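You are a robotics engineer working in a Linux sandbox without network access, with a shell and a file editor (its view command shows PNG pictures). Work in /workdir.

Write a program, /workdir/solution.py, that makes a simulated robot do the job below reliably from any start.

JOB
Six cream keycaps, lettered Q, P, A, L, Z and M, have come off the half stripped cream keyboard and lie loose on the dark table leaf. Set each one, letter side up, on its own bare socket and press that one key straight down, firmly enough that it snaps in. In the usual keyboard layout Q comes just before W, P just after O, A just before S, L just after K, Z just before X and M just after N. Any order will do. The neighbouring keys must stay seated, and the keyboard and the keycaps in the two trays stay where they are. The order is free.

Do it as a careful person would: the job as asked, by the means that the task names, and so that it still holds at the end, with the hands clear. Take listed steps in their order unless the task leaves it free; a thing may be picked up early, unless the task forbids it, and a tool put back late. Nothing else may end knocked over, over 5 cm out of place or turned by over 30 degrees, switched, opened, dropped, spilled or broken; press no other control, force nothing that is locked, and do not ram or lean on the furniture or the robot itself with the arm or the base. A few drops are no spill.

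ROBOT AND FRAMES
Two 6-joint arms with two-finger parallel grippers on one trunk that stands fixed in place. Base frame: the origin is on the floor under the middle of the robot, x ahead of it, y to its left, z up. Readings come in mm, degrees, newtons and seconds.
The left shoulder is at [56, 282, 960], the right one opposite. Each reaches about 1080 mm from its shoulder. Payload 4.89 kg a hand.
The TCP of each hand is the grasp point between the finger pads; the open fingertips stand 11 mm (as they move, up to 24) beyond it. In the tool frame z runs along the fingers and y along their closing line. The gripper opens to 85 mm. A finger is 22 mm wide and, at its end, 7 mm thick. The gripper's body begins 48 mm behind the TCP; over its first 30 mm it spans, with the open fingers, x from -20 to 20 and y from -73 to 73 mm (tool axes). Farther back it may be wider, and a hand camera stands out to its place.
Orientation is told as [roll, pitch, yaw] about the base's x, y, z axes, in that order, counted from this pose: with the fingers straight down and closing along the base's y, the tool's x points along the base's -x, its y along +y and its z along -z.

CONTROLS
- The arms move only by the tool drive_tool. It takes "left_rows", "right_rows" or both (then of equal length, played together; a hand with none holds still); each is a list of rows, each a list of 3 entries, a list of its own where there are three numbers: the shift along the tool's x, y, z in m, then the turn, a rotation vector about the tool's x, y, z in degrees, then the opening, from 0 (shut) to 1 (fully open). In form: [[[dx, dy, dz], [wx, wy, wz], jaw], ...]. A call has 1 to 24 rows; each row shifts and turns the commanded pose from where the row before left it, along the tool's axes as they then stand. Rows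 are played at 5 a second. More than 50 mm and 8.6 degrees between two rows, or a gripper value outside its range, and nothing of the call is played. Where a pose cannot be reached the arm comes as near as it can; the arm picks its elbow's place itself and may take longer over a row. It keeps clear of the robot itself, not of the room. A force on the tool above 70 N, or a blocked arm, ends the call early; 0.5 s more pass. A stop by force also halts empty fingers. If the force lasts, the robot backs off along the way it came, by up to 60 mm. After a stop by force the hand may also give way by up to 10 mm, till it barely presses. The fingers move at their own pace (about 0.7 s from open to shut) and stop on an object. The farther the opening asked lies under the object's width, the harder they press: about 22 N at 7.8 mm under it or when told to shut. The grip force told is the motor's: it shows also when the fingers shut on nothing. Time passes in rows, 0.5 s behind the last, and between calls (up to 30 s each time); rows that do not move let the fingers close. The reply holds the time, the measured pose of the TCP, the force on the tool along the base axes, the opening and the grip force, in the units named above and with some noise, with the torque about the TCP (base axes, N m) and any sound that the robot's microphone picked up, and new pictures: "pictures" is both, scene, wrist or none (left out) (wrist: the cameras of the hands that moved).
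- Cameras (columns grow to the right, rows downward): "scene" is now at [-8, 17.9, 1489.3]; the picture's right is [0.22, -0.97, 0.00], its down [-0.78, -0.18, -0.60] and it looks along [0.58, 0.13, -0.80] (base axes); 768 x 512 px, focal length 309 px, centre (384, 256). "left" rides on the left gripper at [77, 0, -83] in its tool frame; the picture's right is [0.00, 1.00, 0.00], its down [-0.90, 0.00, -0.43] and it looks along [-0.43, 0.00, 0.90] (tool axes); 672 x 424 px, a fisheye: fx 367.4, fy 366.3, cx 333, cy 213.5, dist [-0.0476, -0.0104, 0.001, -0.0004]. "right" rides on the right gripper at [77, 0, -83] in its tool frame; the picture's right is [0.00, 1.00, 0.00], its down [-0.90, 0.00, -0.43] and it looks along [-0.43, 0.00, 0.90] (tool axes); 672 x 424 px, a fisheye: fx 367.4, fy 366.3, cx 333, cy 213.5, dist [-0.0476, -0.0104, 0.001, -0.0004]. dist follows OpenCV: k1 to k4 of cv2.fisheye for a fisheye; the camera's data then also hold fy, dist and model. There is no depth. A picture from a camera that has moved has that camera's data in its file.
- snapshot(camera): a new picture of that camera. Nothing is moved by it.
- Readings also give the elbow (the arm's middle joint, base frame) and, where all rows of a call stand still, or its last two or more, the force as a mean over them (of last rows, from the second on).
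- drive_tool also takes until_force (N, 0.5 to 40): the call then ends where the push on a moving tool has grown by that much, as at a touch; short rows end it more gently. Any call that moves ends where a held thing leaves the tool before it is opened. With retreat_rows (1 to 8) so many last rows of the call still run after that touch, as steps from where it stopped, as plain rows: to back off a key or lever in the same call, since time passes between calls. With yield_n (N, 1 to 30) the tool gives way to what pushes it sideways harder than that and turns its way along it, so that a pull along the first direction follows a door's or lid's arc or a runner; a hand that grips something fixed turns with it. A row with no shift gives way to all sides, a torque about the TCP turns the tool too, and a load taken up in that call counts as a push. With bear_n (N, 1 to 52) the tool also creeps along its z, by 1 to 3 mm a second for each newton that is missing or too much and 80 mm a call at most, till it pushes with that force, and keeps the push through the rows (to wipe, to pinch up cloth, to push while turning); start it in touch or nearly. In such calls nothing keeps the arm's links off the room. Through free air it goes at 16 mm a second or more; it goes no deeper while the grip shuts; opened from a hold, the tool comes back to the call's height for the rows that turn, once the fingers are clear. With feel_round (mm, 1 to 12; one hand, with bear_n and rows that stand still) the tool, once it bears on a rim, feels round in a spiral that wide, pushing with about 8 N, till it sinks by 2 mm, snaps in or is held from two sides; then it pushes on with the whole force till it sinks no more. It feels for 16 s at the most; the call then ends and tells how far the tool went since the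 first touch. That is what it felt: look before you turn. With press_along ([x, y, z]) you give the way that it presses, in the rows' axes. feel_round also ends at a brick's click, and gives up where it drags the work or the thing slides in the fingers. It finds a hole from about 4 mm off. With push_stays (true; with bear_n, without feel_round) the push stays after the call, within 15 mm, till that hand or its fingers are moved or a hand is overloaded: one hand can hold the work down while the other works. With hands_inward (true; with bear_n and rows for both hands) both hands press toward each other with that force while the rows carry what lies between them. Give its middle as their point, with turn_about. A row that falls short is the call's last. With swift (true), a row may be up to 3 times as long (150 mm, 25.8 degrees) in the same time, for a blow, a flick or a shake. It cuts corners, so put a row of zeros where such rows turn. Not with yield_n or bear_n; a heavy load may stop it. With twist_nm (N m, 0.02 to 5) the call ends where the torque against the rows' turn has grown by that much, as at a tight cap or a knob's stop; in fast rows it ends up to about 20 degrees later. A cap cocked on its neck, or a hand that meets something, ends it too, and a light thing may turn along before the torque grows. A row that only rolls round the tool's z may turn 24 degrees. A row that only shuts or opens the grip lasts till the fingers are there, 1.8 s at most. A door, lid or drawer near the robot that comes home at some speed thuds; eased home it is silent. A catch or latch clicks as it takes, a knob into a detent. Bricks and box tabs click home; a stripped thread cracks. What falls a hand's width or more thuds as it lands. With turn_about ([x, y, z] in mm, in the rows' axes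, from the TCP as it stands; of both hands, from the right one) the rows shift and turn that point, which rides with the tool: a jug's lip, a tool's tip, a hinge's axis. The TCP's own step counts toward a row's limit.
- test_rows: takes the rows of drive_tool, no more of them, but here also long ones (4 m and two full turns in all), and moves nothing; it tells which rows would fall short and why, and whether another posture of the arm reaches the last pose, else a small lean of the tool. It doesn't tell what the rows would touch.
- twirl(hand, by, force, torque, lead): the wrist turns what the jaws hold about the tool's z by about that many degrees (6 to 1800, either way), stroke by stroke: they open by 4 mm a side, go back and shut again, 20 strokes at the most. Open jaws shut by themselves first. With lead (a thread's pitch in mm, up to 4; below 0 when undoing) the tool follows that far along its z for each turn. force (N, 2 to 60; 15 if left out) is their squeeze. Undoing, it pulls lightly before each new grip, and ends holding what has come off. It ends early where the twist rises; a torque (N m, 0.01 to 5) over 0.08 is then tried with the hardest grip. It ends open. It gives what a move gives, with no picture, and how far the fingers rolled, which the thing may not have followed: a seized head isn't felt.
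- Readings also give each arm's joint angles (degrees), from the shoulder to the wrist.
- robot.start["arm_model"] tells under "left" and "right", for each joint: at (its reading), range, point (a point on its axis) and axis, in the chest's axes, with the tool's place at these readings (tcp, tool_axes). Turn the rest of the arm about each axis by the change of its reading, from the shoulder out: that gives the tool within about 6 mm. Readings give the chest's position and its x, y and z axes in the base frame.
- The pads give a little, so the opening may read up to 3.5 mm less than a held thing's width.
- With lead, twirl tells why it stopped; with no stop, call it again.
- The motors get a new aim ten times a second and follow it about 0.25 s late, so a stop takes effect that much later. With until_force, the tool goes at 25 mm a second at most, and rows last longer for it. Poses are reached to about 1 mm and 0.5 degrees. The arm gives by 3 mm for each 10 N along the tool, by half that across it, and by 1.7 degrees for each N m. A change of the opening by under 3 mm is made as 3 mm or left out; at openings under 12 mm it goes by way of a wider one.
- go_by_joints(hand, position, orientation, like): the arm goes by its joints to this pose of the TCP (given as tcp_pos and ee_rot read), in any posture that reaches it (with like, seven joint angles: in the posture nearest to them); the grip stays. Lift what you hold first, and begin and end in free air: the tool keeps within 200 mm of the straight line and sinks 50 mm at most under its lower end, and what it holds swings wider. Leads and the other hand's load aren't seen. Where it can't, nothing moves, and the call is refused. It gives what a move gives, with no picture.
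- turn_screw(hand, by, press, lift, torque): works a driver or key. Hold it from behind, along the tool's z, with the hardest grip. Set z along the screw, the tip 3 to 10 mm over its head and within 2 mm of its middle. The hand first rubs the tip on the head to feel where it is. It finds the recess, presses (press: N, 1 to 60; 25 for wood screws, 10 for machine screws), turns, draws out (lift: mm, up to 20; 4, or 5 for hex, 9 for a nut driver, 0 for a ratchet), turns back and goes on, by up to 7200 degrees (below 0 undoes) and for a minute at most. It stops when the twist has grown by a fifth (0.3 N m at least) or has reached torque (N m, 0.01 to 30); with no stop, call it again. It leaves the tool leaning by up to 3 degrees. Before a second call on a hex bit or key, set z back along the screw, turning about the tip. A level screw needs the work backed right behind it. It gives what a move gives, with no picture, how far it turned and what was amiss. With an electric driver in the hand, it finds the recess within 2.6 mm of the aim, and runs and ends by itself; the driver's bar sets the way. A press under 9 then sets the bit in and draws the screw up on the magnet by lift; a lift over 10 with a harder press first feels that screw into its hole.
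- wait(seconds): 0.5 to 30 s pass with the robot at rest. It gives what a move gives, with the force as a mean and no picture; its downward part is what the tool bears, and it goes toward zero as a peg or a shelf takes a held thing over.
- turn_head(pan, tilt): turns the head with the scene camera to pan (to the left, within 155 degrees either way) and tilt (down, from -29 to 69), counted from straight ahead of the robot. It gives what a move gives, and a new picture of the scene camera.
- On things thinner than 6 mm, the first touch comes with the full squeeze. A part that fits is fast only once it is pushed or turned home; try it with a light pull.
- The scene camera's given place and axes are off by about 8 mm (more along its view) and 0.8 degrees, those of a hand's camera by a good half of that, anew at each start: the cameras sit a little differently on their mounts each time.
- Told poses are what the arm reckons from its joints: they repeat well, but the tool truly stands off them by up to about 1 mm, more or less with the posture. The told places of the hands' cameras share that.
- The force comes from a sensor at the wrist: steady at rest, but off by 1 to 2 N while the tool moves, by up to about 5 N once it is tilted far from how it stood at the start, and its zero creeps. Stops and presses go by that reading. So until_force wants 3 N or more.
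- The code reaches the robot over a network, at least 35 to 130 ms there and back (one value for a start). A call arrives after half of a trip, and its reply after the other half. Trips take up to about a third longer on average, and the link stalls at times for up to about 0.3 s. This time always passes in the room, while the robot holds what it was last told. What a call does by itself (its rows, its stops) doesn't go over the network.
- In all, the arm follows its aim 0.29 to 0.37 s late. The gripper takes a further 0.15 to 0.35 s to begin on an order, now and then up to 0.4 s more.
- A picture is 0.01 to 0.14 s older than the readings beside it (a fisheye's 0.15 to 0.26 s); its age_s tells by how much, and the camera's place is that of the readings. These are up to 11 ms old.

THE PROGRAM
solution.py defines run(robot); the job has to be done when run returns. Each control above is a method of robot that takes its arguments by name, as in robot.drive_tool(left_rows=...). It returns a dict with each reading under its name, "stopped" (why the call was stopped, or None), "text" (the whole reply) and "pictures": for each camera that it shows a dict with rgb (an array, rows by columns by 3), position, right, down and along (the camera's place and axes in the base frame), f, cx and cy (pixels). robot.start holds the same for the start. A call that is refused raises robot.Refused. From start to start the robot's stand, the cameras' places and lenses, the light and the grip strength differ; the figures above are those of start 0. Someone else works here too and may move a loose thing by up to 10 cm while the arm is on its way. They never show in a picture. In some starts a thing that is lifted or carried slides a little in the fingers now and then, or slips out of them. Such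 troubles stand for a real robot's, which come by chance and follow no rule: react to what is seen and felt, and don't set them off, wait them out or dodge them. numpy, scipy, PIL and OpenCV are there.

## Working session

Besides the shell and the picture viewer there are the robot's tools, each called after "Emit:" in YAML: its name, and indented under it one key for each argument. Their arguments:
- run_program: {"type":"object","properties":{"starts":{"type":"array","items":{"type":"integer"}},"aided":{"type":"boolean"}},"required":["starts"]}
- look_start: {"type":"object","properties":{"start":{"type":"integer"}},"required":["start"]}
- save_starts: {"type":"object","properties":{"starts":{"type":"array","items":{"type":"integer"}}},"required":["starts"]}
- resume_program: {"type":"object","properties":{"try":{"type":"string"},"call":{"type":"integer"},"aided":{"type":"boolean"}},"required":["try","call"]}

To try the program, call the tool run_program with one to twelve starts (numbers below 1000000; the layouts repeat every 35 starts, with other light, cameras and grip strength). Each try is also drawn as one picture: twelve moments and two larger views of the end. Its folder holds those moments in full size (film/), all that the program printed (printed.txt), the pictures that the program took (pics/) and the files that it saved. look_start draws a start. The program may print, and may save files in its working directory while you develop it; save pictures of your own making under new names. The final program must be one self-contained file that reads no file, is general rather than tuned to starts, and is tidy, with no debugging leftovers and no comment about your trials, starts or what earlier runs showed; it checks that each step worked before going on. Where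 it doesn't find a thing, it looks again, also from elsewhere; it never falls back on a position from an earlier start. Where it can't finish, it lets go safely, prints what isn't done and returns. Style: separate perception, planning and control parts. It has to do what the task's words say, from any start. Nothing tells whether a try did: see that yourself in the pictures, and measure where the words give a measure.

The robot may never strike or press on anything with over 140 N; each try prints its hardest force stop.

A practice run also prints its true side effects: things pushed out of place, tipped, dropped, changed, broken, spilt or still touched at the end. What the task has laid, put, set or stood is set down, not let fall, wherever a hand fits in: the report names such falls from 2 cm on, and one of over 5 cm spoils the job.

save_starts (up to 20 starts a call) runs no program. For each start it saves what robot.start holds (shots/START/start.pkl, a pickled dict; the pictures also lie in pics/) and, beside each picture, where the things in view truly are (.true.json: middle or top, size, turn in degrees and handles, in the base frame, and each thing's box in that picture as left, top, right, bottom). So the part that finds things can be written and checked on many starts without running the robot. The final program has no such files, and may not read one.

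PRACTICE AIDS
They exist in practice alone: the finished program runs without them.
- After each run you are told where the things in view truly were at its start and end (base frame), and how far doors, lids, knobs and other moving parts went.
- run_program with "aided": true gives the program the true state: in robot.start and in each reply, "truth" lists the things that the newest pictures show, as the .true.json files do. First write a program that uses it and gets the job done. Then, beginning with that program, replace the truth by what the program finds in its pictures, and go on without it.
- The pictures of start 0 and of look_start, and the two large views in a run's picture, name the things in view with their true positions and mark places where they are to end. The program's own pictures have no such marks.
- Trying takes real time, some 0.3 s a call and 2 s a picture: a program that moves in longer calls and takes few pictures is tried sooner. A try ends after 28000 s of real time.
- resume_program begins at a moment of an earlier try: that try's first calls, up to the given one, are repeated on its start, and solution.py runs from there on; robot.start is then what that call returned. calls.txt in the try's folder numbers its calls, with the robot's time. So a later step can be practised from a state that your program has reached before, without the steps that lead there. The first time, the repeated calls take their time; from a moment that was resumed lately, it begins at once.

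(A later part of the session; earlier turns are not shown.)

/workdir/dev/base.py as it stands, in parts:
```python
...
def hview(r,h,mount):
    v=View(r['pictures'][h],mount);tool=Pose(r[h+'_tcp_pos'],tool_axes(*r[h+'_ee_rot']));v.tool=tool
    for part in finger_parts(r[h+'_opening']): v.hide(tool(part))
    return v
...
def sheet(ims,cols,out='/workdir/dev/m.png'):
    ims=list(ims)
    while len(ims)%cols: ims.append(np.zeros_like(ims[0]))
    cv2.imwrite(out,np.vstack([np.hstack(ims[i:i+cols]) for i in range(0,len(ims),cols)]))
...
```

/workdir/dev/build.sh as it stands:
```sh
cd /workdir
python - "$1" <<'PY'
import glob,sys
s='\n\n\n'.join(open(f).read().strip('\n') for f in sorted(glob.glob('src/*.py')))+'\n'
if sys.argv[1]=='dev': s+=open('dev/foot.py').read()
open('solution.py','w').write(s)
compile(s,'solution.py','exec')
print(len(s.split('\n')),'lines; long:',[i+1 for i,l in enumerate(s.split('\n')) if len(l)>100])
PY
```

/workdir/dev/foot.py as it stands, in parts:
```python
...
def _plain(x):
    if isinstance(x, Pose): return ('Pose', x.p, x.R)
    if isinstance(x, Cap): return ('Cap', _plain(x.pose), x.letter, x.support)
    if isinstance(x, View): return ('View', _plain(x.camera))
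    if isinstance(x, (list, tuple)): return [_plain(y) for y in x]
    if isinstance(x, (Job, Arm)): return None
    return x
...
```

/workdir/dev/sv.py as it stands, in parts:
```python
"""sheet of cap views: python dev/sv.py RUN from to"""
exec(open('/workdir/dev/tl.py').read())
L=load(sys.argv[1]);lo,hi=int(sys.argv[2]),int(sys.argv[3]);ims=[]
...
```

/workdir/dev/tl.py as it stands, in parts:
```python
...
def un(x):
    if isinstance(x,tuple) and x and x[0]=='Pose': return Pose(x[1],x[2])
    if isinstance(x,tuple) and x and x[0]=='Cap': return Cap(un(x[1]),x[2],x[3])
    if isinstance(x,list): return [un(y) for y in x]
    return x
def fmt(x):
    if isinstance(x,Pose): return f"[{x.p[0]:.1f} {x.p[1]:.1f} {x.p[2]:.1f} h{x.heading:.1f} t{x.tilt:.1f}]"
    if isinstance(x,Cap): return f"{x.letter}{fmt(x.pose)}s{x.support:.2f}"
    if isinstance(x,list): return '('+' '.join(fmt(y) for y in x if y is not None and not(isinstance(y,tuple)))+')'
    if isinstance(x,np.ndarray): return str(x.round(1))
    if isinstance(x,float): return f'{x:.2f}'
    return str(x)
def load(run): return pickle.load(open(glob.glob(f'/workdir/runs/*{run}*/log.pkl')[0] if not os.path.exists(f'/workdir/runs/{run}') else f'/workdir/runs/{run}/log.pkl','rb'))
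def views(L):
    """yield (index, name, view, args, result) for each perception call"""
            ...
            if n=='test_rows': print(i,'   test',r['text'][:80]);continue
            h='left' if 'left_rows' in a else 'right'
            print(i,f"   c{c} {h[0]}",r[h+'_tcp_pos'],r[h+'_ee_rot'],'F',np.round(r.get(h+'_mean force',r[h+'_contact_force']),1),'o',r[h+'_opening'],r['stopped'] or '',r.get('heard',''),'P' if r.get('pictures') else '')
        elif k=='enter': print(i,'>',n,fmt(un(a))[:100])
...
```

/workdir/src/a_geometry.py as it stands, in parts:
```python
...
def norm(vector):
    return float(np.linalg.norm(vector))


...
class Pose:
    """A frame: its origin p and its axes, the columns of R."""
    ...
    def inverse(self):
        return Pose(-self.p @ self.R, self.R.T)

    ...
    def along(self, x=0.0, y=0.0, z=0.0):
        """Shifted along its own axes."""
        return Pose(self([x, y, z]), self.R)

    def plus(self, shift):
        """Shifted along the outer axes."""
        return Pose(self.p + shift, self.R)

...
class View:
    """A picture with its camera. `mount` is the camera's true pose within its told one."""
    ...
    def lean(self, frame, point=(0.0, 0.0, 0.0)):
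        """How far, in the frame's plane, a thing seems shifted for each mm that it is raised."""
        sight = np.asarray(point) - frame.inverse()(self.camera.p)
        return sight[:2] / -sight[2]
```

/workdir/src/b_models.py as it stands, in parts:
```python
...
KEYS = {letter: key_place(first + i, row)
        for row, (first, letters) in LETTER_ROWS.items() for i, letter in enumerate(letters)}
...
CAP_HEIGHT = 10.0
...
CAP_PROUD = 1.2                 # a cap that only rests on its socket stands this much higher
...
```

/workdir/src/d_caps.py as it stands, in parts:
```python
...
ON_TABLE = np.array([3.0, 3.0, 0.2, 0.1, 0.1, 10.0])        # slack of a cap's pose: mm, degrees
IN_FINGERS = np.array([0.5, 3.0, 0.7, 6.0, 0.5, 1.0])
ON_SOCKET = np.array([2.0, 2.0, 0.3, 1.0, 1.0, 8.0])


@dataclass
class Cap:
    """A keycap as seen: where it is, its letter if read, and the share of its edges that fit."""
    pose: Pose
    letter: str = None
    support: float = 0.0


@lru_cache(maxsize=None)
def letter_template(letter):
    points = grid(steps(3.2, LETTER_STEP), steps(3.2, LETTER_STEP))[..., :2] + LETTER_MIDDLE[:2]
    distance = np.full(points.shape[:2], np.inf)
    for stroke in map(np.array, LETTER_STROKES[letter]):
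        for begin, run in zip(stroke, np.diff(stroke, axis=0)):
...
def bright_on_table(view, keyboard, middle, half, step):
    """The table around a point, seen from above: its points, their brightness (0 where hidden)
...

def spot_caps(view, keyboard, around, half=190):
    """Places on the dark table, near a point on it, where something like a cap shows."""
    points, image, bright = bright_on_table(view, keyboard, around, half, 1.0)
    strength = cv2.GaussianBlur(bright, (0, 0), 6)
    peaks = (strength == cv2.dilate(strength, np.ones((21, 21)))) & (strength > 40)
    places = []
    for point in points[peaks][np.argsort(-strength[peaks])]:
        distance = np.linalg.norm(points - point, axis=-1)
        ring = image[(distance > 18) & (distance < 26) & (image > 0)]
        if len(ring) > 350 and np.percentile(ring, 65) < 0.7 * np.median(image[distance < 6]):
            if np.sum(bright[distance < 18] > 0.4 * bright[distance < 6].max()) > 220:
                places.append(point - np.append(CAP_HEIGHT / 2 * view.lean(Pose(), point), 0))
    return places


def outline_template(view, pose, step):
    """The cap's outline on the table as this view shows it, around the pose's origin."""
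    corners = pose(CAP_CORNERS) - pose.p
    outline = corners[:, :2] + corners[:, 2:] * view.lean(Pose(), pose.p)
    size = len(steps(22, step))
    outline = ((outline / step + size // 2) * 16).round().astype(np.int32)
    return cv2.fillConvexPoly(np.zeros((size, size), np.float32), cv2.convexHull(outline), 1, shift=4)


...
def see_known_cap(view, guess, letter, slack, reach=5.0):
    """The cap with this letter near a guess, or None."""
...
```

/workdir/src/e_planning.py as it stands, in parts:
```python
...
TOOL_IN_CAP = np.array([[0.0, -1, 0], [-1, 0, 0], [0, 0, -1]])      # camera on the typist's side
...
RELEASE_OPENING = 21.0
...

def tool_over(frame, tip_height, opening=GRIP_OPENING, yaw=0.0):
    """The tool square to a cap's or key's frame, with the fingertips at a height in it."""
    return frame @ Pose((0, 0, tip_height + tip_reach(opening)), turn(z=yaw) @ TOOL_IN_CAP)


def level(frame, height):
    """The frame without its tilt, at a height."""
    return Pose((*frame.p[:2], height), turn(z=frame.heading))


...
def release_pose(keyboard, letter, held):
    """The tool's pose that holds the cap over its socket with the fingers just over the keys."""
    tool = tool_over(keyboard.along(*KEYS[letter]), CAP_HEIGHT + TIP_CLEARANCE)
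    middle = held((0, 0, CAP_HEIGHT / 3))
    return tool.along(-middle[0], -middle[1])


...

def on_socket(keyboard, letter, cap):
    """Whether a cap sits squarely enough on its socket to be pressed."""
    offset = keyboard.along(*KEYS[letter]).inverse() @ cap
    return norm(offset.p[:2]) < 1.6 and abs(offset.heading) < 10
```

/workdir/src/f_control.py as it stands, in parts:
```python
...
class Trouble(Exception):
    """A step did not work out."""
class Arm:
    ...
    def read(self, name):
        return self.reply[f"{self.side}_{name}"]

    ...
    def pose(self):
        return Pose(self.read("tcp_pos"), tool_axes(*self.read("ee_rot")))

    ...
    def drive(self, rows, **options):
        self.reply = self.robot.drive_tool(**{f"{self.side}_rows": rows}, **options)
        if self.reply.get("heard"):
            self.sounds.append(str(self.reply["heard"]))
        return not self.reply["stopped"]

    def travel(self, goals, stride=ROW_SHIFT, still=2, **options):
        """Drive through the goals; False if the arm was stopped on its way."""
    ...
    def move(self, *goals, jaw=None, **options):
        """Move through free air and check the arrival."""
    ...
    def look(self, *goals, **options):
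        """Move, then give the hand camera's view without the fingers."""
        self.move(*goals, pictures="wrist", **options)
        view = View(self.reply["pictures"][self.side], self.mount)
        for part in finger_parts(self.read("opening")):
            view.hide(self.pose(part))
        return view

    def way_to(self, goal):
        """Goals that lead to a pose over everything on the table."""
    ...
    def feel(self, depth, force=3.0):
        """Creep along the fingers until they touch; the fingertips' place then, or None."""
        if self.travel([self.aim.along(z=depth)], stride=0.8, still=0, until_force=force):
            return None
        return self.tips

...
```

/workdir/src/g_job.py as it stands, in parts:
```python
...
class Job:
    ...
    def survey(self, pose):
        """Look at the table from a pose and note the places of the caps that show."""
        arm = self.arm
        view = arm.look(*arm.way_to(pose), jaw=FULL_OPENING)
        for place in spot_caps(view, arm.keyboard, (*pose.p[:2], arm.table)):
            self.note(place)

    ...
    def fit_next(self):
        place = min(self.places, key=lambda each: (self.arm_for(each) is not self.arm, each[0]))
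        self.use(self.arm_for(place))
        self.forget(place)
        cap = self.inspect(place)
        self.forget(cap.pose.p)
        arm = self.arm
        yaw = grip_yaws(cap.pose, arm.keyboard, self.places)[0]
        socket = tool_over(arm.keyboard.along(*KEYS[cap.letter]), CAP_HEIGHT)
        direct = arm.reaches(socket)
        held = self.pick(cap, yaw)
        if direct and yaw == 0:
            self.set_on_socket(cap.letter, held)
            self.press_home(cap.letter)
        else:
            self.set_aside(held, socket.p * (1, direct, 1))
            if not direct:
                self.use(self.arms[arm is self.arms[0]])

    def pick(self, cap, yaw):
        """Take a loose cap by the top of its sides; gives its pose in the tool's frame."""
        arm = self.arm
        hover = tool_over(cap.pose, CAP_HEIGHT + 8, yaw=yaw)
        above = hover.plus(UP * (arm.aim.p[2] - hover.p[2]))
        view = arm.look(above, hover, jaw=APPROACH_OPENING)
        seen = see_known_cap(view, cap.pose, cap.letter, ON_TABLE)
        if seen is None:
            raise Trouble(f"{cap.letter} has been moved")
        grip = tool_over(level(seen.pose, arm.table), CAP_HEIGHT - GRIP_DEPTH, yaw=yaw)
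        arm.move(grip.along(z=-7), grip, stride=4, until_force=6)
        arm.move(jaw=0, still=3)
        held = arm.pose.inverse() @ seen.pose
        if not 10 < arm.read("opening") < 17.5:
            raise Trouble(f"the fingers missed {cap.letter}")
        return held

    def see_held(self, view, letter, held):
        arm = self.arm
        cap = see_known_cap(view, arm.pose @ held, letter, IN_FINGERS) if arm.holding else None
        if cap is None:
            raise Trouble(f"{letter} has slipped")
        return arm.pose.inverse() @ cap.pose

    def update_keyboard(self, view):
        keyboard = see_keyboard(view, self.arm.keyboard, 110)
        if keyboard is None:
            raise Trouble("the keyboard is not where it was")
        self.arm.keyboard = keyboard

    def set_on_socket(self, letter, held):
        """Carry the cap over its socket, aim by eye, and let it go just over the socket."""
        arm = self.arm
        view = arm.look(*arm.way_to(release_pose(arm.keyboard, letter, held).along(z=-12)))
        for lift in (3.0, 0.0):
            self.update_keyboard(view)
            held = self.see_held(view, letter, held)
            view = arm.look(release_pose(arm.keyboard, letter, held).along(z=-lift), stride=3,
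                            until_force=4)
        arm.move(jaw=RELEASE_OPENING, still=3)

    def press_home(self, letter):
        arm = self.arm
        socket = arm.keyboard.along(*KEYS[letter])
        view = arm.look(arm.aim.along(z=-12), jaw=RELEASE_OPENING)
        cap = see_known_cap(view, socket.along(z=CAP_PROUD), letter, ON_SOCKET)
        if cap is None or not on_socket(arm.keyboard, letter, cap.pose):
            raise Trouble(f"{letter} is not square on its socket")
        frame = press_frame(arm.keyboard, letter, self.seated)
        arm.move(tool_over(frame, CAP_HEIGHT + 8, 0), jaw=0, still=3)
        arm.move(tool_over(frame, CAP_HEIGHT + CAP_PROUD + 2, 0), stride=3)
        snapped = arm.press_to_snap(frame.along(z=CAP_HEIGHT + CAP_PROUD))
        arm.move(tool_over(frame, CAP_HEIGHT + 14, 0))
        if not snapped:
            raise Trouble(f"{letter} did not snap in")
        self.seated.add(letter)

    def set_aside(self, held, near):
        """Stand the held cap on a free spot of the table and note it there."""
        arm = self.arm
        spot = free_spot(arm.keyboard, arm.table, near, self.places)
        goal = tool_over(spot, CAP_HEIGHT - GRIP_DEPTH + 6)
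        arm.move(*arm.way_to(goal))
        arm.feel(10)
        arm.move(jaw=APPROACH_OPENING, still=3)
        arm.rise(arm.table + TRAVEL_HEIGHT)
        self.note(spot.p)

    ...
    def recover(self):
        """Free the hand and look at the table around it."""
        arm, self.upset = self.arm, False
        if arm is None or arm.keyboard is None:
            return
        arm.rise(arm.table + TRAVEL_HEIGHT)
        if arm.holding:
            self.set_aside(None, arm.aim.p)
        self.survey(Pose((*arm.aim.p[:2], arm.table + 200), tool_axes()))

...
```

View /workdir/dev/m.png

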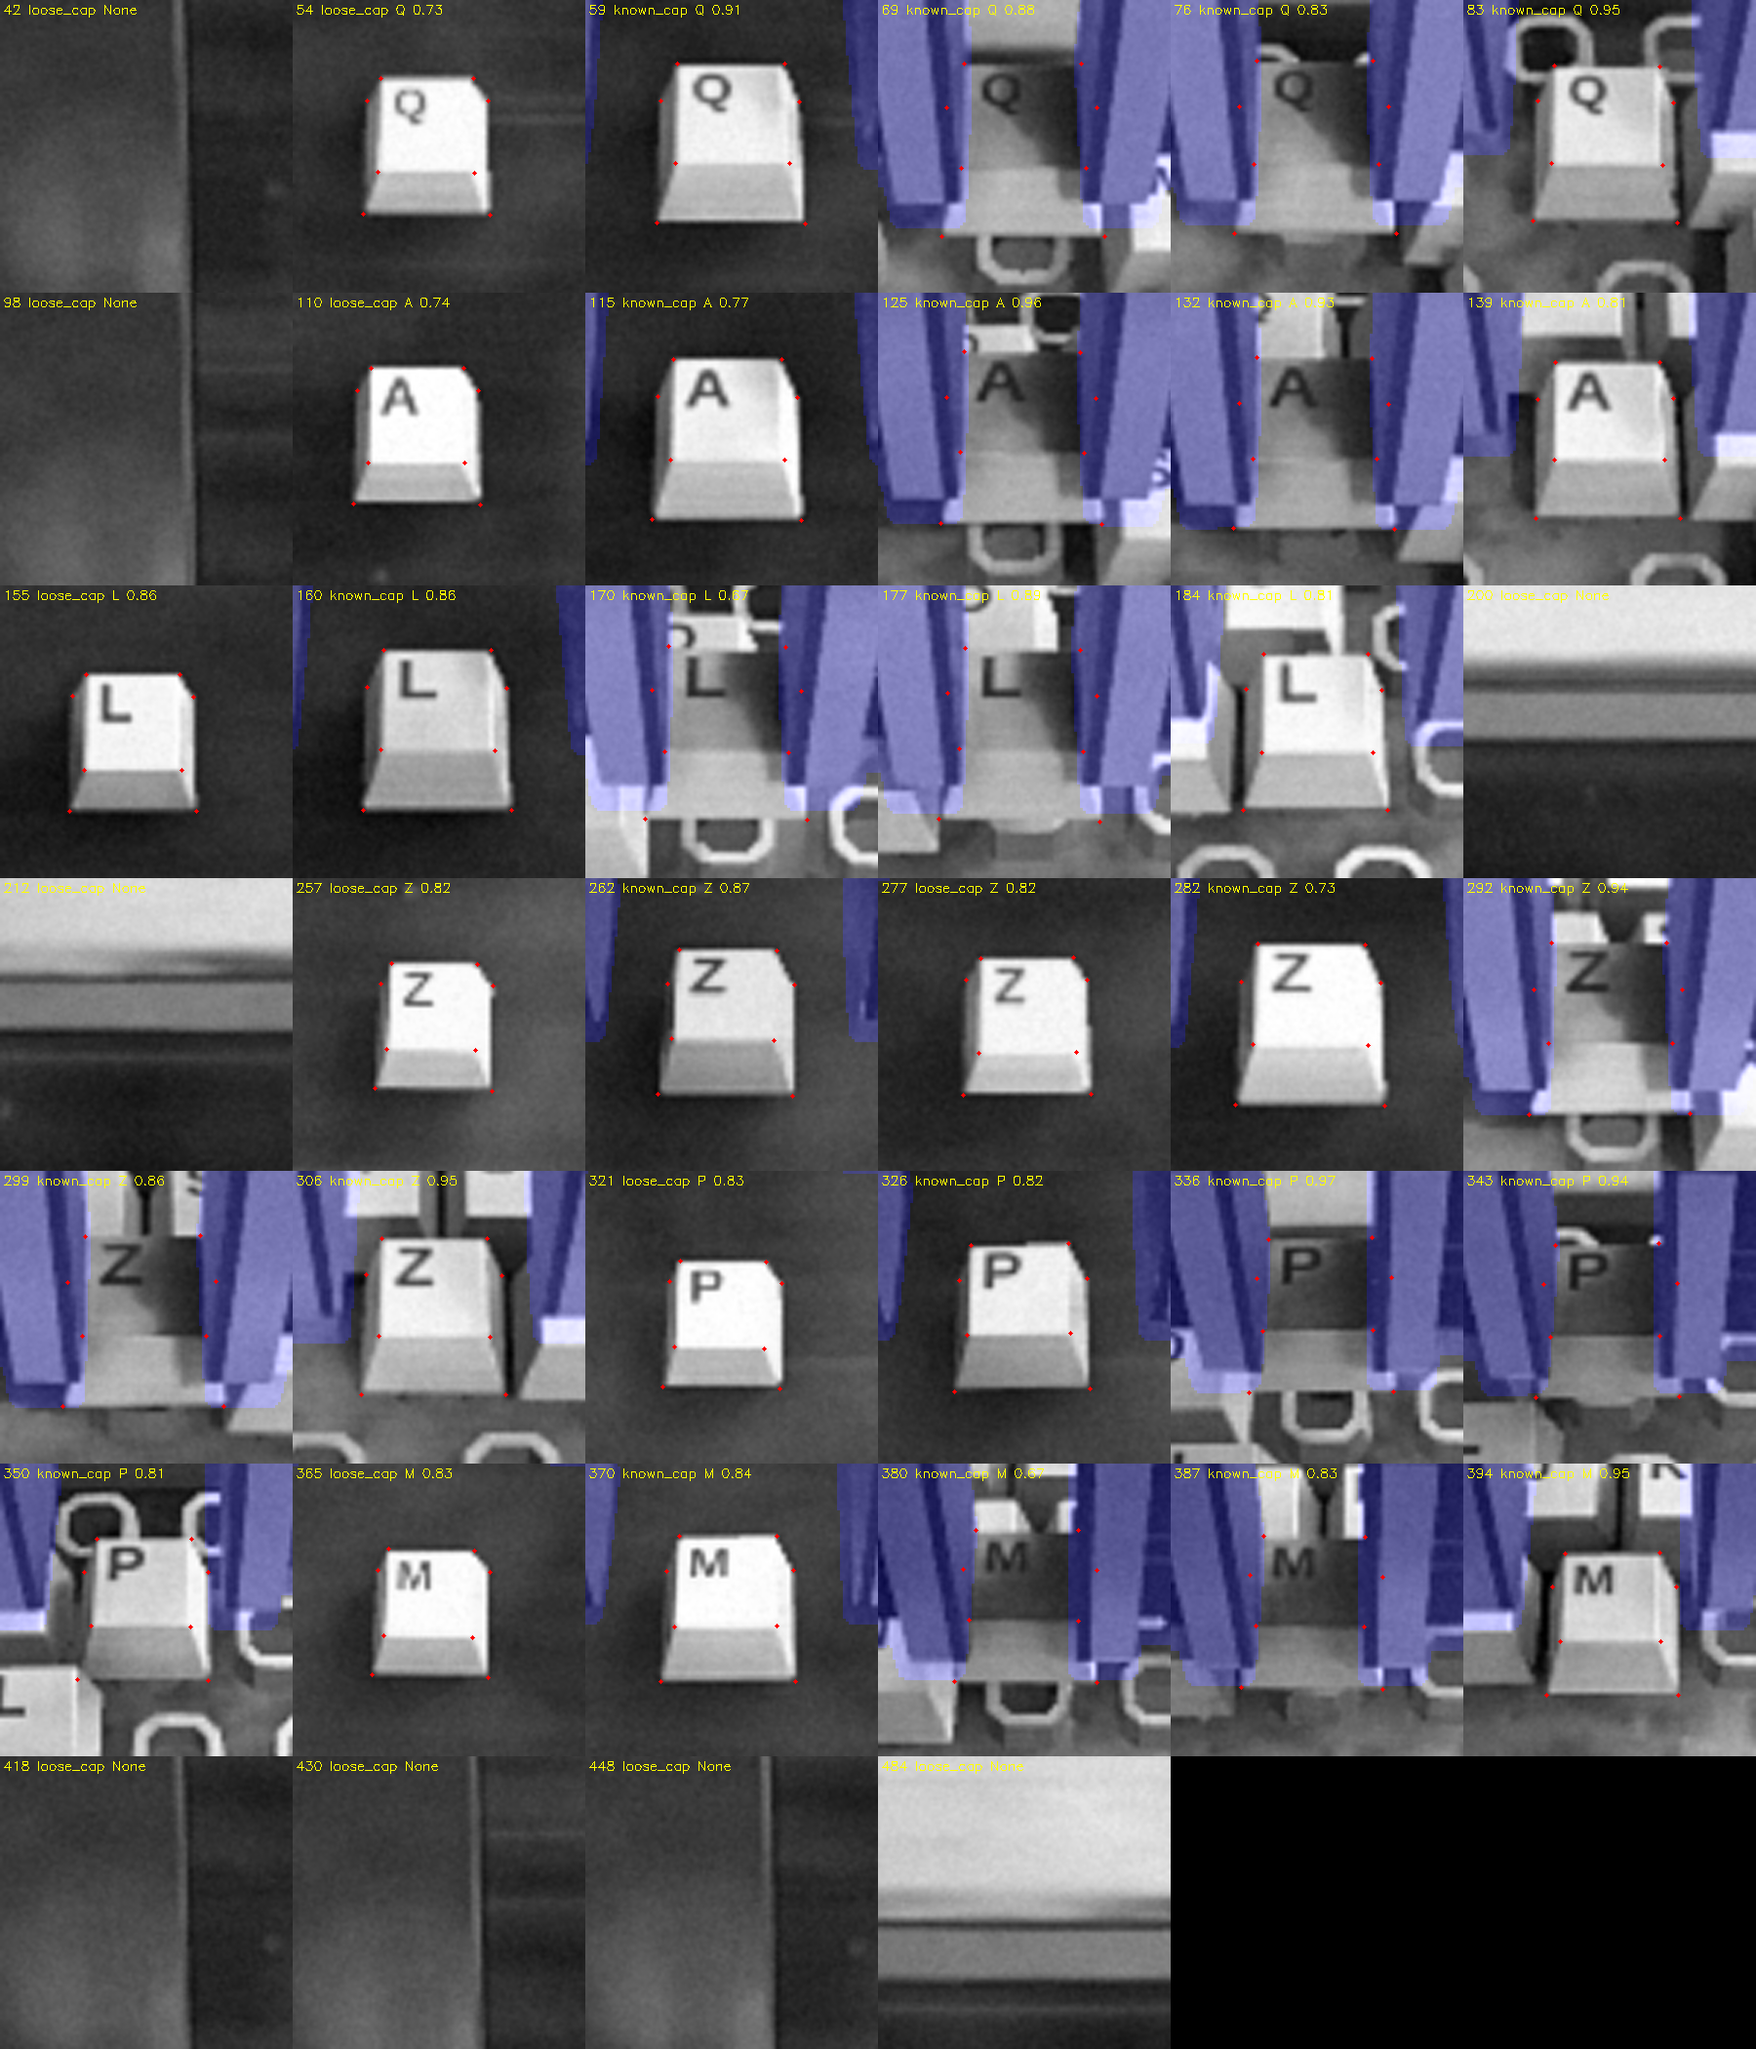

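```bash
cd /workdir && python - <<'EOF'
s=open('src/d_caps.py').read()
a=s.index('def spot_caps');b=s.index('def outline_template')
s=s[:a]+'''def spot_caps(view, keyboard, around, half=210):
    """Places on the dark table, near a point on it, where a bright thing of a cap's size lies."""
    points, image, bright = bright_on_table(view, keyboard, around, half, 1.0)
    strength = cv2.GaussianBlur(bright, (0, 0), 6)
    peaks = (strength == cv2.dilate(strength, np.ones((21, 21)))) & (strength > 45)
    places = []
    for point in points[peaks]:
        distance = np.linalg.norm(points - point, axis=-1)
        ring = image[(distance > 18) & (distance < 26) & (image > 0)]
        shade = np.percentile(image[distance < 7], 70)
        area = np.sum(bright[distance < 18] > 0.4 * bright[distance < 7].max())
        if (np.abs(point - around).max() < half - 20 and area > 200 and len(ring) > 350
                and np.percentile(ring, 70) < 0.65 * shade):
            places.append(point - np.append(CAP_HEIGHT / 2 * view.lean(Pose(), point), 0))
    return places


'''+s[b:]
s=s.replace("IN_FINGERS = np.array([0.5, 3.0, 0.7, 6.0, 0.5, 1.0])","IN_FINGERS = np.array([0.5, 3.0, 0.05, 5.0, 0.3, 1.0])")
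s=s.replace("ON_SOCKET = np.array([2.0, 2.0, 0.3, 1.0, 1.0, 8.0])","ON_SOCKET = np.array([2.0, 2.0, 0.1, 1.0, 1.0, 8.0])")
open('src/d_caps.py','w').write(s)
s=open('src/g_job.py').read()
a=s.index('        held = arm.pose.inverse() @ seen.pose');b=s.index('    def update_keyboard')
s=s[:a]+'''        if not 10 < arm.read("opening") < 17.5:
            raise Trouble(f"the fingers missed {cap.letter}")
        depth = (arm.pose.inverse() @ level(seen.pose, arm.table)).p[2]
        square = (grip.inverse() @ level(seen.pose, arm.table)).R
        return Hold(cap.letter, Pose((0, 0, depth), square), arm.read("opening"))

    def see_held(self, view, hold):
        """The held cap's pose in the tool's frame."""
        arm = self.arm
        guess = arm.pose @ hold.expected(arm.read("opening"))
        cap = see_known_cap(view, guess, hold.letter, IN_FINGERS) if arm.holding else None
        if cap is None:
            raise Trouble(f"{hold.letter} has slipped")
        return arm.pose.inverse() @ cap.pose

'''+s[b:]
a=s.index('    def set_on_socket');b=s.index('        frame = press_frame')
s=s[:a]+'''    def set_on_socket(self, hold):
        """Carry the cap over its socket, aim by eye, and let it go just over the socket."""
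        arm, letter = self.arm, hold.letter
        view = arm.look(*arm.way_to(release_pose(arm.keyboard, letter, hold.pose).along(z=-12)))
        for lift in (3.0, 0.0):
            self.update_keyboard(view)
            goal = release_pose(arm.keyboard, letter, self.see_held(view, hold))
            view = arm.look(goal.along(z=-lift), stride=3, until_force=4)
        self.see_held(view, hold)
        arm.move(jaw=RELEASE_OPENING, still=3)

    def square_up(self, letter):
        """Check that a cap rests squarely on its socket; slide it there if it is a little off."""
        arm = self.arm
        for _ in range(4):
            socket = arm.keyboard.along(*KEYS[letter])
            view = arm.look(tool_over(socket, CAP_HEIGHT + 13), jaw=RELEASE_OPENING)
            self.update_keyboard(view)
            socket = arm.keyboard.along(*KEYS[letter]).along(z=CAP_PROUD)
            cap = see_known_cap(view, socket, letter, ON_SOCKET)
            if cap is None:
                break
            if on_socket(socket, cap.pose):
                return
            self.slide(socket, socket.inverse() @ cap.pose)
        raise Trouble(f"{letter} is not square on its socket")

    def slide(self, socket, offset):
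        """Draw a cap that rests off its socket onto it, under the shut fingertips."""
        arm = self.arm
        resting = socket @ level(offset, 0)
        arm.move(tool_over(resting, CAP_HEIGHT + 6, 0), jaw=0, still=3)
        touched = arm.feel(7)
        if touched is not None:
            arm.travel([socket @ resting.inverse() @ arm.aim], stride=0.7)
        arm.move(arm.aim.along(z=-8))

    def press_home(self, letter):
        arm = self.arm
'''+s[b:]
s=s.replace('''        held = self.pick(cap, yaw)
        if direct and yaw == 0:
            self.set_on_socket(cap.letter, held)
''','''        hold = self.pick(cap, yaw)
        if direct and yaw == 0:
            self.set_on_socket(hold)
            self.square_up(cap.letter)
''').replace("self.set_aside(held,","self.set_aside(").replace("self.set_aside( s","self.set_aside(s").replace("self.set_aside(None, ","self.set_aside(").replace("def set_aside(self, held, near)","def set_aside(self, near)")
s=s.replace("view, arm.keyboard, (*pose.p[:2], arm.table))","view, arm.keyboard, np.append(pose.p[:2], arm.table))")
open('src/g_job.py','w').write(s)
s=open('src/e_planning.py').read()
a=s.index('def on_socket')
s=s[:a]+'''def on_socket(socket, cap):
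    """Whether a cap sits squarely enough on its socket to be pressed."""
    offset = socket.inverse() @ cap
    return norm(offset.p[:2]) < 1.3 and abs(offset.heading) < 6
'''
s=s.replace('''def tool_over(''','''@dataclass
class Hold:
    """A cap as it was gripped: its pose in the tool's frame and the fingers' opening."""
    letter: str
    pose: Pose
    opening: float

    def expected(self, opening):
        """Its pose at this opening: as the tapered cap slides down, the fingers close."""
        return self.pose.plus((0, 0, np.clip(2 * (self.opening - opening) - 0.5, 0, 3)))


def tool_over(''',1)
open('src/e_planning.py','w').write(s)
s=open('dev/foot.py').read()
s=s.replace("    if isinstance(x, View)","    if isinstance(x, Hold): return ('Cap', _plain(x.pose), x.letter, x.opening)\n    if isinstance(x, View)")
open('dev/foot.py','w').write(s)
EOF
cat > dev/t10.py <<'EOF'
exec(open('dev/tl.py').read())
L=load('011_start0')
for i,n,v,a,r in views(L):
    if n=='spot_caps': print(i,len(r),[p[:2].round().tolist() for p in spot_caps(v,a[0],np.array(a[1],float))],end='; ')
print()
for k,n,a,r in L:
    if k=='fn' and n=='pick': held=un(r);print('\n',held.p,end=' ')
    if k=='call' and r.get('pictures'): last=r
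    if k=='fn' and n=='see_known_cap' and un(a[3])[1]==3 and un(a[3])[2]==.7:
        h=list(last['pictures'])[0];v=hview(last,h,View(last['pictures'][h]).told.inverse()@un(a[0][1]))
        c=see_known_cap(v,v.tool@Pose((0,0,held.p[2]),TOOL_IN_CAP),a[2],IN_FINGERS);print(a[2],last[h+'_opening'],fmt(v.tool.inverse()@c.pose),end=' ')
EOF
python dev/t10.py; bash dev/build.sh dev
```

```text
26 1 [[729.0, 279.0]]; 30 5 [[730.0, 279.0], [851.0, 279.0], [790.0, 348.0]]; 48 3 [[791.0, 347.0]]; 104 1 [[789.0, 347.0]]; 206 0 []; 218 0 []; 241 2 [[730.0, -183.0], [851.0, -183.0]]; 245 3 [[790.0, -281.0], [729.0, -181.0], [849.0, -181.0]]; 401 0 []; 407 0 []; 412 2 []; 424 0 []; 436 0 []; 442 1 []; 454 0 []; 460 0 []; 465 0 []; 469 0 []; 474 0 []; 478 3 []; 

 [ 0.17  0.22 30.79] Q 13.7 [0.4 0.1 30.8 h-90.5 t180.0] Q 13.7 [0.4 -0.2 30.8 h-90.2 t178.8] 
 [-0.22  0.34 30.11] A 14.1 [-0.4 0.1 30.1 h-90.1 t178.3] A 14.1 [-0.0 0.1 30.1 h-90.3 t178.2] 
 [ 0.39 -0.51 30.99] L 13.7 [0.3 -0.1 31.0 h-89.8 t179.8] L 13.7 [0.3 -0.1 31.0 h-89.3 t178.2] 
 [ 0.06  0.32 31.  ] 
 [-0.61  0.46 30.07] Z 14.1 [-0.1 0.1 30.1 h-90.4 t177.5] Z 14.1 [-0.0 0.1 30.1 h-90.4 t177.5] 
 [ 0.4   0.17 30.24] P 14.1 [-0.1 -0.5 30.2 h-90.5 t179.2] P 14.1 [0.3 -0.5 30.2 h-90.4 t179.3] 
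 [ 0.29  0.   30.83] M 13.7 [-0.2 -0.8 30.8 h-89.8 t178.8] M 13.7 [-0.0 -0.6 30.8 h-89.7 t178.6] 1153 lines; long: [538, 793, 1147]
```

Emit:
run_program:
  starts: [1,2,3,4,5,6,7,8]

```text
start 1: the program ran to its end; ended at 580 s after 282 calls; force stops 0; side effects: key l tipped; key l on the floor; picture: runs/012_start1/film.png
truly, at the start (base frame, mm): half stripped keyboard middle [843.0, -50.0, 790.0], turned -90.0 degrees; keycap middle [730.0, -280.0, 785.0], turned -90.0 degrees; keycap middle [730.0, 180.0, 785.0], turned -90.0 degrees; keycap middle [790.0, 250.0, 785.0], turned -90.0 degrees; keycap middle [809.0, -58.0, 805.0], turned -90.0 degrees; keycap middle [827.0, -87.0, 807.0], turned -90.0 degrees; keycap middle [809.0, -39.0, 805.0], turned -90.0 degrees; keycap middle [827.0, -68.0, 807.0], turned -90.0 degrees; keycap middle [846.0, -101.0, 808.0], turned -90.0 degrees; keycap middle [790.0, -380.0, 785.0], turned -90.0 degrees; keycap middle [809.0, -20.0, 805.0], turned -90.0 degrees; keycap middle [827.0, -49.0, 807.0], turned -90.0 degrees; keycap middle [846.0, -82.0, 808.0], turned -90.0 degrees; keycap middle [827.0, -30.0, 807.0], turned -90.0 degrees; keycap middle [846.0, -63.0, 808.0], turned -90.0 degrees; keycap middle [809.0, -1.0, 805.0], turned -90.0 degrees
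truly, at the end (base frame, mm): half stripped keyboard middle [843.0, -50.0, 790.0], turned -90.0 degrees; keycap middle [847.0, -120.0, 808.0], turned -89.0 degrees; keycap middle [809.0, -77.0, 805.0], turned -90.0 degrees; keycap middle [847.0, -101.0, 808.0], turned -90.0 degrees; keycap middle [828.0, -87.0, 807.0], turned -90.0 degrees
Starting anew: the left arm was stopped: stopped in row 4 (left hand): the held thing left the tool.
Starting anew: the left arm was stopped: stopped in row 7 (left hand): the held thing left the tool.
Starting anew: no loose cap is in sight.
Starting anew: no loose cap is in sight.
Starting anew: no loose cap is in sight.
Starting anew: no loose cap is in sight.
Starting anew: no loose cap is in sight.
Starting anew: no loose cap is in sight.
Starting anew: no loose cap is in sight.
Starting anew: no loose cap is in sight.
Starting anew: no loose cap is in sight.
Starting anew: no loose cap is in sight.
Starting anew: no loose cap is in sight.
Not seated: L.

start 2: the program ran to its end; ended at 281 s after 151 calls; force stops 0; side effects: none; picture: runs/012_start2/film.png
truly, at the start (base frame, mm): half stripped keyboard middle [843.0, 0.0, 790.0], turned -90.0 degrees; keycap middle [730.0, -230.0, 785.0], turned -90.0 degrees; keycap middle [730.0, 230.0, 785.0], turned -90.0 degrees; keycap middle [790.0, -330.0, 785.0], turned -90.0 degrees; keycap middle [790.0, 300.0, 785.0], turned -90.0 degrees; keycap middle [850.0, -230.0, 785.0], turned -90.0 degrees; keycap middle [809.0, 68.0, 805.0], turned -90.0 degrees; keycap middle [827.0, -37.0, 807.0], turned -90.0 degrees; keycap middle [809.0, -8.0, 805.0], turned -90.0 degrees; keycap middle [827.0, 77.0, 807.0], turned -90.0 degrees; keycap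 middle [809.0, 49.0, 805.0], turned -90.0 degrees; keycap middle [846.0, -51.0, 808.0], turned -90.0 degrees; keycap middle [850.0, 230.0, 785.0], turned -90.0 degrees; keycap middle [827.0, -18.0, 807.0], turned -90.0 degrees; keycap middle [809.0, 11.0, 805.0], turned -90.0 degrees; keycap middle [846.0, 82.0, 808.0], turned -90.0 degrees
truly, at the end (base frame, mm): half stripped keyboard middle [843.0, 0.0, 790.0], turned -90.0 degrees; keycap middle [809.0, 87.0, 805.0], turned -90.0 degrees; keycap middle [828.0, 96.0, 807.0], turned -90.0 degrees; keycap middle [847.0, 101.0, 808.0], turned -91.0 degrees
Starting anew: the right arm was stopped: stopped in row 4 (right hand): the held thing left the tool.
All caps are seated.

start 3: the program ran to its end; ended at 283 s after 155 calls; force stops 0; side effects: none; picture: runs/012_start3/film.png
truly, at the start (base frame, mm): half stripped keyboard middle [843.0, 50.0, 790.0], turned -90.0 degrees; keycap middle [730.0, -180.0, 785.0], turned -90.0 degrees; keycap middle [730.0, 280.0, 785.0], turned -90.0 degrees; keycap middle [790.0, -280.0, 785.0], turned -90.0 degrees; keycap middle [850.0, -180.0, 785.0], turned -90.0 degrees; keycap middle [790.0, 350.0, 785.0], turned -90.0 degrees; keycap middle [809.0, 118.0, 805.0], turned -90.0 degrees; keycap middle [809.0, 99.0, 805.0], turned -90.0 degrees; keycap middle [827.0, 127.0, 807.0], turned -90.0 degrees; keycap middle [809.0, 80.0, 805.0], turned -90.0 degrees; keycap middle [827.0, 108.0, 807.0], turned -90.0 degrees; keycap middle [846.0, 132.0, 808.0], turned -90.0 degrees; keycap middle [850.0, 280.0, 785.0], turned -90.0 degrees; keycap middle [827.0, 89.0, 807.0], turned -90.0 degrees; keycap middle [827.0, 13.0, 807.0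], turned -90.0 degrees; keycap middle [809.0, 61.0, 805.0], turned -90.0 degrees
truly, at the end (base frame, mm): half stripped keyboard middle [843.0, 50.0, 790.0], turned -90.0 degrees; keycap middle [809.0, 137.0, 805.0], turned -90.0 degrees; keycap middle [828.0, 146.0, 807.0], turned -90.0 degrees; keycap middle [847.0, 150.0, 808.0], turned -89.0 degrees; keycap middle [809.0, 118.0, 805.0], turned -90.0 degrees; keycap middle [828.0, 127.0, 807.0], turned -90.0 degrees; keycap middle [847.0, 131.0, 808.0], turned -90.0 degrees; keycap middle [809.0, 99.0, 805.0], turned -90.0 degrees; keycap middle [828.0, 108.0, 807.0], turned -90.0 degrees; keycap middle [847.0, 112.0, 808.0], turned -90.0 degrees; keycap middle [809.0, 80.0, 805.0], turned -90.0 degrees; keycap middle [828.0, 89.0, 807.0], turned -90.0 degrees
All caps are seated.

start 4: the program ran to its end; ended at 283 s after 154 calls; force stops 0; side effects: none; picture: runs/012_start4/film.png
truly, at the start (base frame, mm): half stripped keyboard middle [843.0, -50.0, 790.0], turned -90.0 degrees; keycap middle [790.0, 250.0, 785.0], turned -90.0 degrees; keycap middle [730.0, 180.0, 785.0], turned -90.0 degrees; keycap middle [790.0, -380.0, 785.0], turned -90.0 degrees; keycap middle [730.0, -280.0, 785.0], turned -90.0 degrees; keycap middle [850.0, 180.0, 785.0], turned -90.0 degrees; keycap middle [850.0, -280.0, 785.0], turned -90.0 degrees; keycap middle [827.0, 27.0, 807.0], turned -90.0 degrees; keycap middle [809.0, 18.0, 805.0], turned -90.0 degrees; keycap middle [846.0, 32.0, 808.0], turned -90.0 degrees; keycap middle [827.0, 8.0, 807.0], turned -90.0 degrees; keycap middle [809.0, -1.0, 805.0], turned -90.0 degrees; keycap middle [846.0, 13.0, 808.0], turned -90.0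 degrees; keycap middle [827.0, -11.0, 807.0], turned -90.0 degrees; keycap middle [809.0, -20.0, 805.0], turned -90.0 degrees; keycap middle [846.0, -6.0, 808.0], turned -90.0 degrees
truly, at the end (base frame, mm): half stripped keyboard middle [843.0, -50.0, 790.0], turned -90.0 degrees; keycap middle [828.0, -106.0, 807.0], turned -90.0 degrees; keycap middle [847.0, -120.0, 808.0], turned -90.0 degrees; keycap middle [809.0, -77.0, 805.0], turned -89.0 degrees; keycap middle [847.0, -101.0, 808.0], turned -90.0 degrees; keycap middle [828.0, -87.0, 807.0], turned -90.0 degrees
All caps are seated.

start 5: the program ran to its end; ended at 488 s after 232 calls; force stops 0; side effects: none; picture: runs/012_start5/film.png
truly, at the start (base frame, mm): half stripped keyboard middle [843.0, 0.0, 790.0], turned -90.0 degrees; keycap middle [730.0, -230.0, 785.0], turned -90.0 degrees; keycap middle [730.0, 230.0, 785.0], turned -90.0 degrees; keycap middle [790.0, -330.0, 785.0], turned -90.0 degrees; keycap middle [850.0, -230.0, 785.0], turned -90.0 degrees; keycap middle [809.0, 68.0, 805.0], turned -90.0 degrees; keycap middle [790.0, 300.0, 785.0], turned -90.0 degrees; keycap middle [809.0, 49.0, 805.0], turned -90.0 degrees; keycap middle [827.0, 77.0, 807.0], turned -90.0 degrees; keycap middle [809.0, 30.0, 805.0], turned -90.0 degrees; keycap middle [827.0, 58.0, 807.0], turned -90.0 degrees; keycap middle [846.0, 82.0, 808.0], turned -90.0 degrees; keycap middle [827.0, 39.0, 807.0], turned -90.0 degrees; keycap middle [809.0, 11.0, 805.0], turned -90.0 degrees; keycap middle [827.0, -37.0, 807.0], turned -90.0 degrees; keycap middle [846.0, -51.0, 808.0], turned -90.0 degrees
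truly, at the end (base frame, mm): half stripped keyboard middle [843.0, 0.0, 790.0], turned -90.0 degrees; keycap middle [828.0, 96.0, 807.0], turned -90.0 degrees; keycap middle [847.0, 101.0, 808.0], turned -90.0 degrees
Starting anew: the right arm was stopped: stopped in row 10 (right hand): the held thing left the tool.
Starting anew: the right arm fell 29 mm short.
Starting anew: the right arm fell 25 mm short.
Starting anew: the right arm fell 13 mm short.
Starting anew: the right arm fell 10 mm short.
Starting anew: the right arm was stopped: stopped in row 7 (right hand): the held thing left the tool.
Starting anew: no loose cap is in sight.
Starting anew: no loose cap is in sight.
Starting anew: no loose cap is in sight.
Starting anew: no loose cap is in sight.
Starting anew: no loose cap is in sight.
Starting anew: no loose cap is in sight.
Starting anew: no loose cap is in sight.
Not seated: Z.

start 6: the program ran to its end; ended at 287 s after 155 calls; force stops 0; side effects: none; picture: runs/012_start6/film.png
truly, at the start (base frame, mm): half stripped keyboard middle [843.0, 50.0, 790.0], turned -90.0 degrees; keycap middle [730.0, 280.0, 785.0], turned -90.0 degrees; keycap middle [730.0, -180.0, 785.0], turned -90.0 degrees; keycap middle [790.0, -280.0, 785.0], turned -90.0 degrees; keycap middle [790.0, 350.0, 785.0], turned -90.0 degrees; keycap middle [809.0, 118.0, 805.0], turned -90.0 degrees; keycap middle [809.0, 99.0, 805.0], turned -90.0 degrees; keycap middle [827.0, 127.0, 807.0], turned -90.0 degrees; keycap middle [850.0, -180.0, 785.0], turned -90.0 degrees; keycap middle [809.0, 80.0, 805.0], turned -90.0 degrees; keycap middle [827.0, 108.0, 807.0], turned -90.0 degrees; keycap middle [846.0, 132.0, 808.0],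 turned -90.0 degrees; keycap middle [827.0, 89.0, 807.0], turned -90.0 degrees; keycap middle [850.0, 280.0, 785.0], turned -90.0 degrees; keycap middle [809.0, 61.0, 805.0], turned -90.0 degrees; keycap middle [846.0, 113.0, 808.0], turned -90.0 degrees
truly, at the end (base frame, mm): half stripped keyboard middle [843.0, 50.0, 790.0], turned -90.0 degrees; keycap middle [809.0, 137.0, 805.0], turned -90.0 degrees; keycap middle [828.0, 146.0, 807.0], turned -90.0 degrees; keycap middle [847.0, 151.0, 808.0], turned -90.0 degrees; keycap middle [809.0, 118.0, 805.0], turned -90.0 degrees; keycap middle [828.0, 127.0, 807.0], turned -90.0 degrees; keycap middle [847.0, 132.0, 808.0], turned -90.0 degrees; keycap middle [809.0, 99.0, 805.0], turned -90.0 degrees; keycap middle [828.0, 108.0, 807.0], turned -90.0 degrees; keycap middle [847.0, 113.0, 808.0], turned -90.0 degrees; keycap middle [809.0, 80.0, 805.0], turned -90.0 degrees; keycap middle [828.0, 89.0, 807.0], turned -90.0 degrees
All caps are seated.

start 7: the program ran to its end; ended at 286 s after 140 calls; force stops 0; side effects: key z tipped; picture: runs/012_start7/film.png
truly, at the start (base frame, mm): half stripped keyboard middle [843.0, -50.0, 790.0], turned -90.0 degrees; keycap middle [790.0, 250.0, 785.0], turned -90.0 degrees; keycap middle [730.0, 180.0, 785.0], turned -90.0 degrees; keycap middle [850.0, 180.0, 785.0], turned -90.0 degrees; keycap middle [730.0, -280.0, 785.0], turned -90.0 degrees; keycap middle [827.0, 27.0, 807.0], turned -90.0 degrees; keycap middle [809.0, 18.0, 805.0], turned -90.0 degrees; keycap middle [846.0, 32.0, 808.0], turned -90.0 degrees; keycap middle [827.0, 8.0, 807.0], turned -90.0 degrees; keycap middle [809.0, -1.0, 805.0], turned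 -90.0 degrees; keycap middle [846.0, 13.0, 808.0], turned -90.0 degrees; keycap middle [827.0, -11.0, 807.0], turned -90.0 degrees; keycap middle [846.0, -6.0, 808.0], turned -90.0 degrees; keycap middle [809.0, -20.0, 805.0], turned -90.0 degrees; keycap middle [827.0, -30.0, 807.0], turned -90.0 degrees; keycap middle [846.0, -25.0, 808.0], turned -90.0 degrees
truly, at the end (base frame, mm): half stripped keyboard middle [843.0, -50.0, 790.0], turned -90.0 degrees; keycap middle [790.0, -380.0, 785.0], turned -90.0 degrees; keycap middle [850.0, -280.0, 785.0], turned -90.0 degrees; keycap middle [828.0, -106.0, 807.0], turned -90.0 degrees; keycap middle [757.0, -69.0, 788.0], turned -114.0 degrees; keycap middle [847.0, -101.0, 808.0], turned -90.0 degrees; keycap middle [828.0, -87.0, 807.0], turned -90.0 degrees
Starting anew: the right arm was stopped: stopped in row 8 (right hand): the held thing left the tool.
Starting anew: a cap is not where it was seen.
Starting anew: a cap is not where it was seen.
Starting anew: a cap is not where it was seen.
Starting anew: a cap is not where it was seen.
Starting anew: a cap is not where it was seen.
Starting anew: a cap is not where it was seen.
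Starting anew: a cap is not where it was seen.
Starting anew: a cap is not where it was seen.
Starting anew: a cap is not where it was seen.
Starting anew: a cap is not where it was seen.
Starting anew: a cap is not where it was seen.
Starting anew: a cap is not where it was seen.
Starting anew: a cap is not where it was seen.
Starting anew: a cap is not where it was seen.
Not seated: P, Z, M.

start 8: the program ran to its end; ended at 263 s after 146 calls; force stops 0; side effects: none; picture: runs/012_start8/film.png
truly, at the start (base frame, mm): half stripped keyboard middle [843.0, 0.0, 790.0], turned -90.0 degrees; keycap middle [730.0, -230.0, 785.0], turned -90.0 degrees; keycap middle [790.0, -330.0, 785.0], turned -90.0 degrees; keycap middle [850.0, -230.0, 785.0], turned -90.0 degrees; keycap middle [846.0, -51.0, 808.0], turned -90.0 degrees; keycap middle [827.0, -37.0, 807.0], turned -90.0 degrees; keycap middle [846.0, -32.0, 808.0], turned -90.0 degrees; keycap middle [827.0, -18.0, 807.0], turned -90.0 degrees; keycap middle [809.0, -8.0, 805.0], turned -90.0 degrees; keycap middle [730.0, 230.0, 785.0], turned -90.0 degrees; keycap middle [846.0, -13.0, 808.0], turned -90.0 degrees; keycap middle [827.0, 1.0, 807.0], turned -90.0 degrees; keycap middle [809.0, 11.0, 805.0], turned -90.0 degrees; keycap middle [846.0, 6.0, 808.0], turned -90.0 degrees; keycap middle [827.0, 20.0, 807.0], turned -90.0 degrees; keycap middle [809.0, 30.0, 805.0], turned -90.0 degrees
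truly, at the end (base frame, mm): half stripped keyboard middle [843.0, 0.0, 790.0], turned -90.0 degrees; keycap middle [809.0, 87.0, 805.0], turned -90.0 degrees; keycap middle [828.0, 96.0, 807.0], turned -92.0 degrees; keycap middle [847.0, 101.0, 808.0], turned -90.0 degrees
All caps are seated.
```

```bash
cd /workdir && cat > dev/slips.py <<'EOF'
exec(open('/workdir/dev/tl.py').read())
ims=[]
for run in sys.argv[1:]:
    L=load(run);prev={}
    for i,(k,n,a,r) in enumerate(L):
        if k=='call' and n=='drive_tool':
            h='left' if 'left_rows' in a else 'right'
            if r['stopped'] and 'left the tool' in r['stopped']:
                p=prev[h];rows=a[h+'_rows']
                print(run,i,h,'from',p[h+'_tcp_pos'],'o',p[h+'_opening'],'t',p['time'],'to',r[h+'_tcp_pos'],'t',r['time'],r['stopped'][:18],'of',len(rows),[int(round(norm(x[0])*1000)) for x in rows],r.get('heard',''))
                q=[x[3] for x in L[i+1:] if x[0]=='call' and x[3].get('pictures')]
                for x in q[:1]:
                    im=list(x['pictures'].values())[0]['rgb'][::-1,::-1,::-1].copy();cv2.putText(im,f'{run} {i}',(5,15),0,.5,(0,255,255),1);ims.append(im)
            prev[h]=r
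sheet(ims,3)
EOF
python dev/slips.py 010_start0 012_start1 012_start2 012_start5 012_start7
```

```text
010_start0 131 left from [843.1, 150.3, 851.4] o 14.1 t 85.6 to [723.4, 154.7, 819.1] t 87.3 stopped in row 6 ( of 7 [2, 40, 40, 40, 36, 0, 0] 
012_start1 52 left from [731.2, 181.3, 810.1] o 13.9 t 48.2 to [801.3, 100.6, 852.6] t 49.7 stopped in row 4 ( of 8 [42, 43, 43, 43, 43, 2, 0, 0] thud
012_start1 178 left from [851.1, 180.7, 810.4] o 13.6 t 118.6 to [724.6, -3.9, 834.2] t 120.8 stopped in row 7 ( of 9 [42, 45, 45, 45, 45, 45, 36, 0, 0] thud, thud
012_start2 242 right from [728.9, -229.5, 810.1] o 13.5 t 180.1 to [748.2, -148.2, 852.2] t 181.5 stopped in row 4 ( of 12 [42, 41, 41, 41, 41, 41, 41, 41, 41, 5, 0, 0] 
012_start5 241 right from [730.3, -231.1, 810.0] o 14.1 t 182.7 to [804.0, 85.8, 851.1] t 185.4 stopped in row 10  of 12 [42, 41, 41, 41, 41, 41, 41, 41, 41, 6, 0, 0] 
012_start5 283 right from [789.4, -330.6, 810.3] o 14.1 t 200.5 to [833.9, -113.0, 852.4] t 202.5 stopped in row 7 ( of 10 [42, 44, 44, 44, 44, 44, 44, 2, 0, 0] 
012_start7 259 right from [731.2, -280.2, 810.1] o 13.6 t 189.5 to [788.4, -32.0, 852.0] t 191.6 stopped in row 8 ( of 12 [42, 41, 41, 41, 41, 41, 41, 41, 41, 6, 0, 0] 
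```

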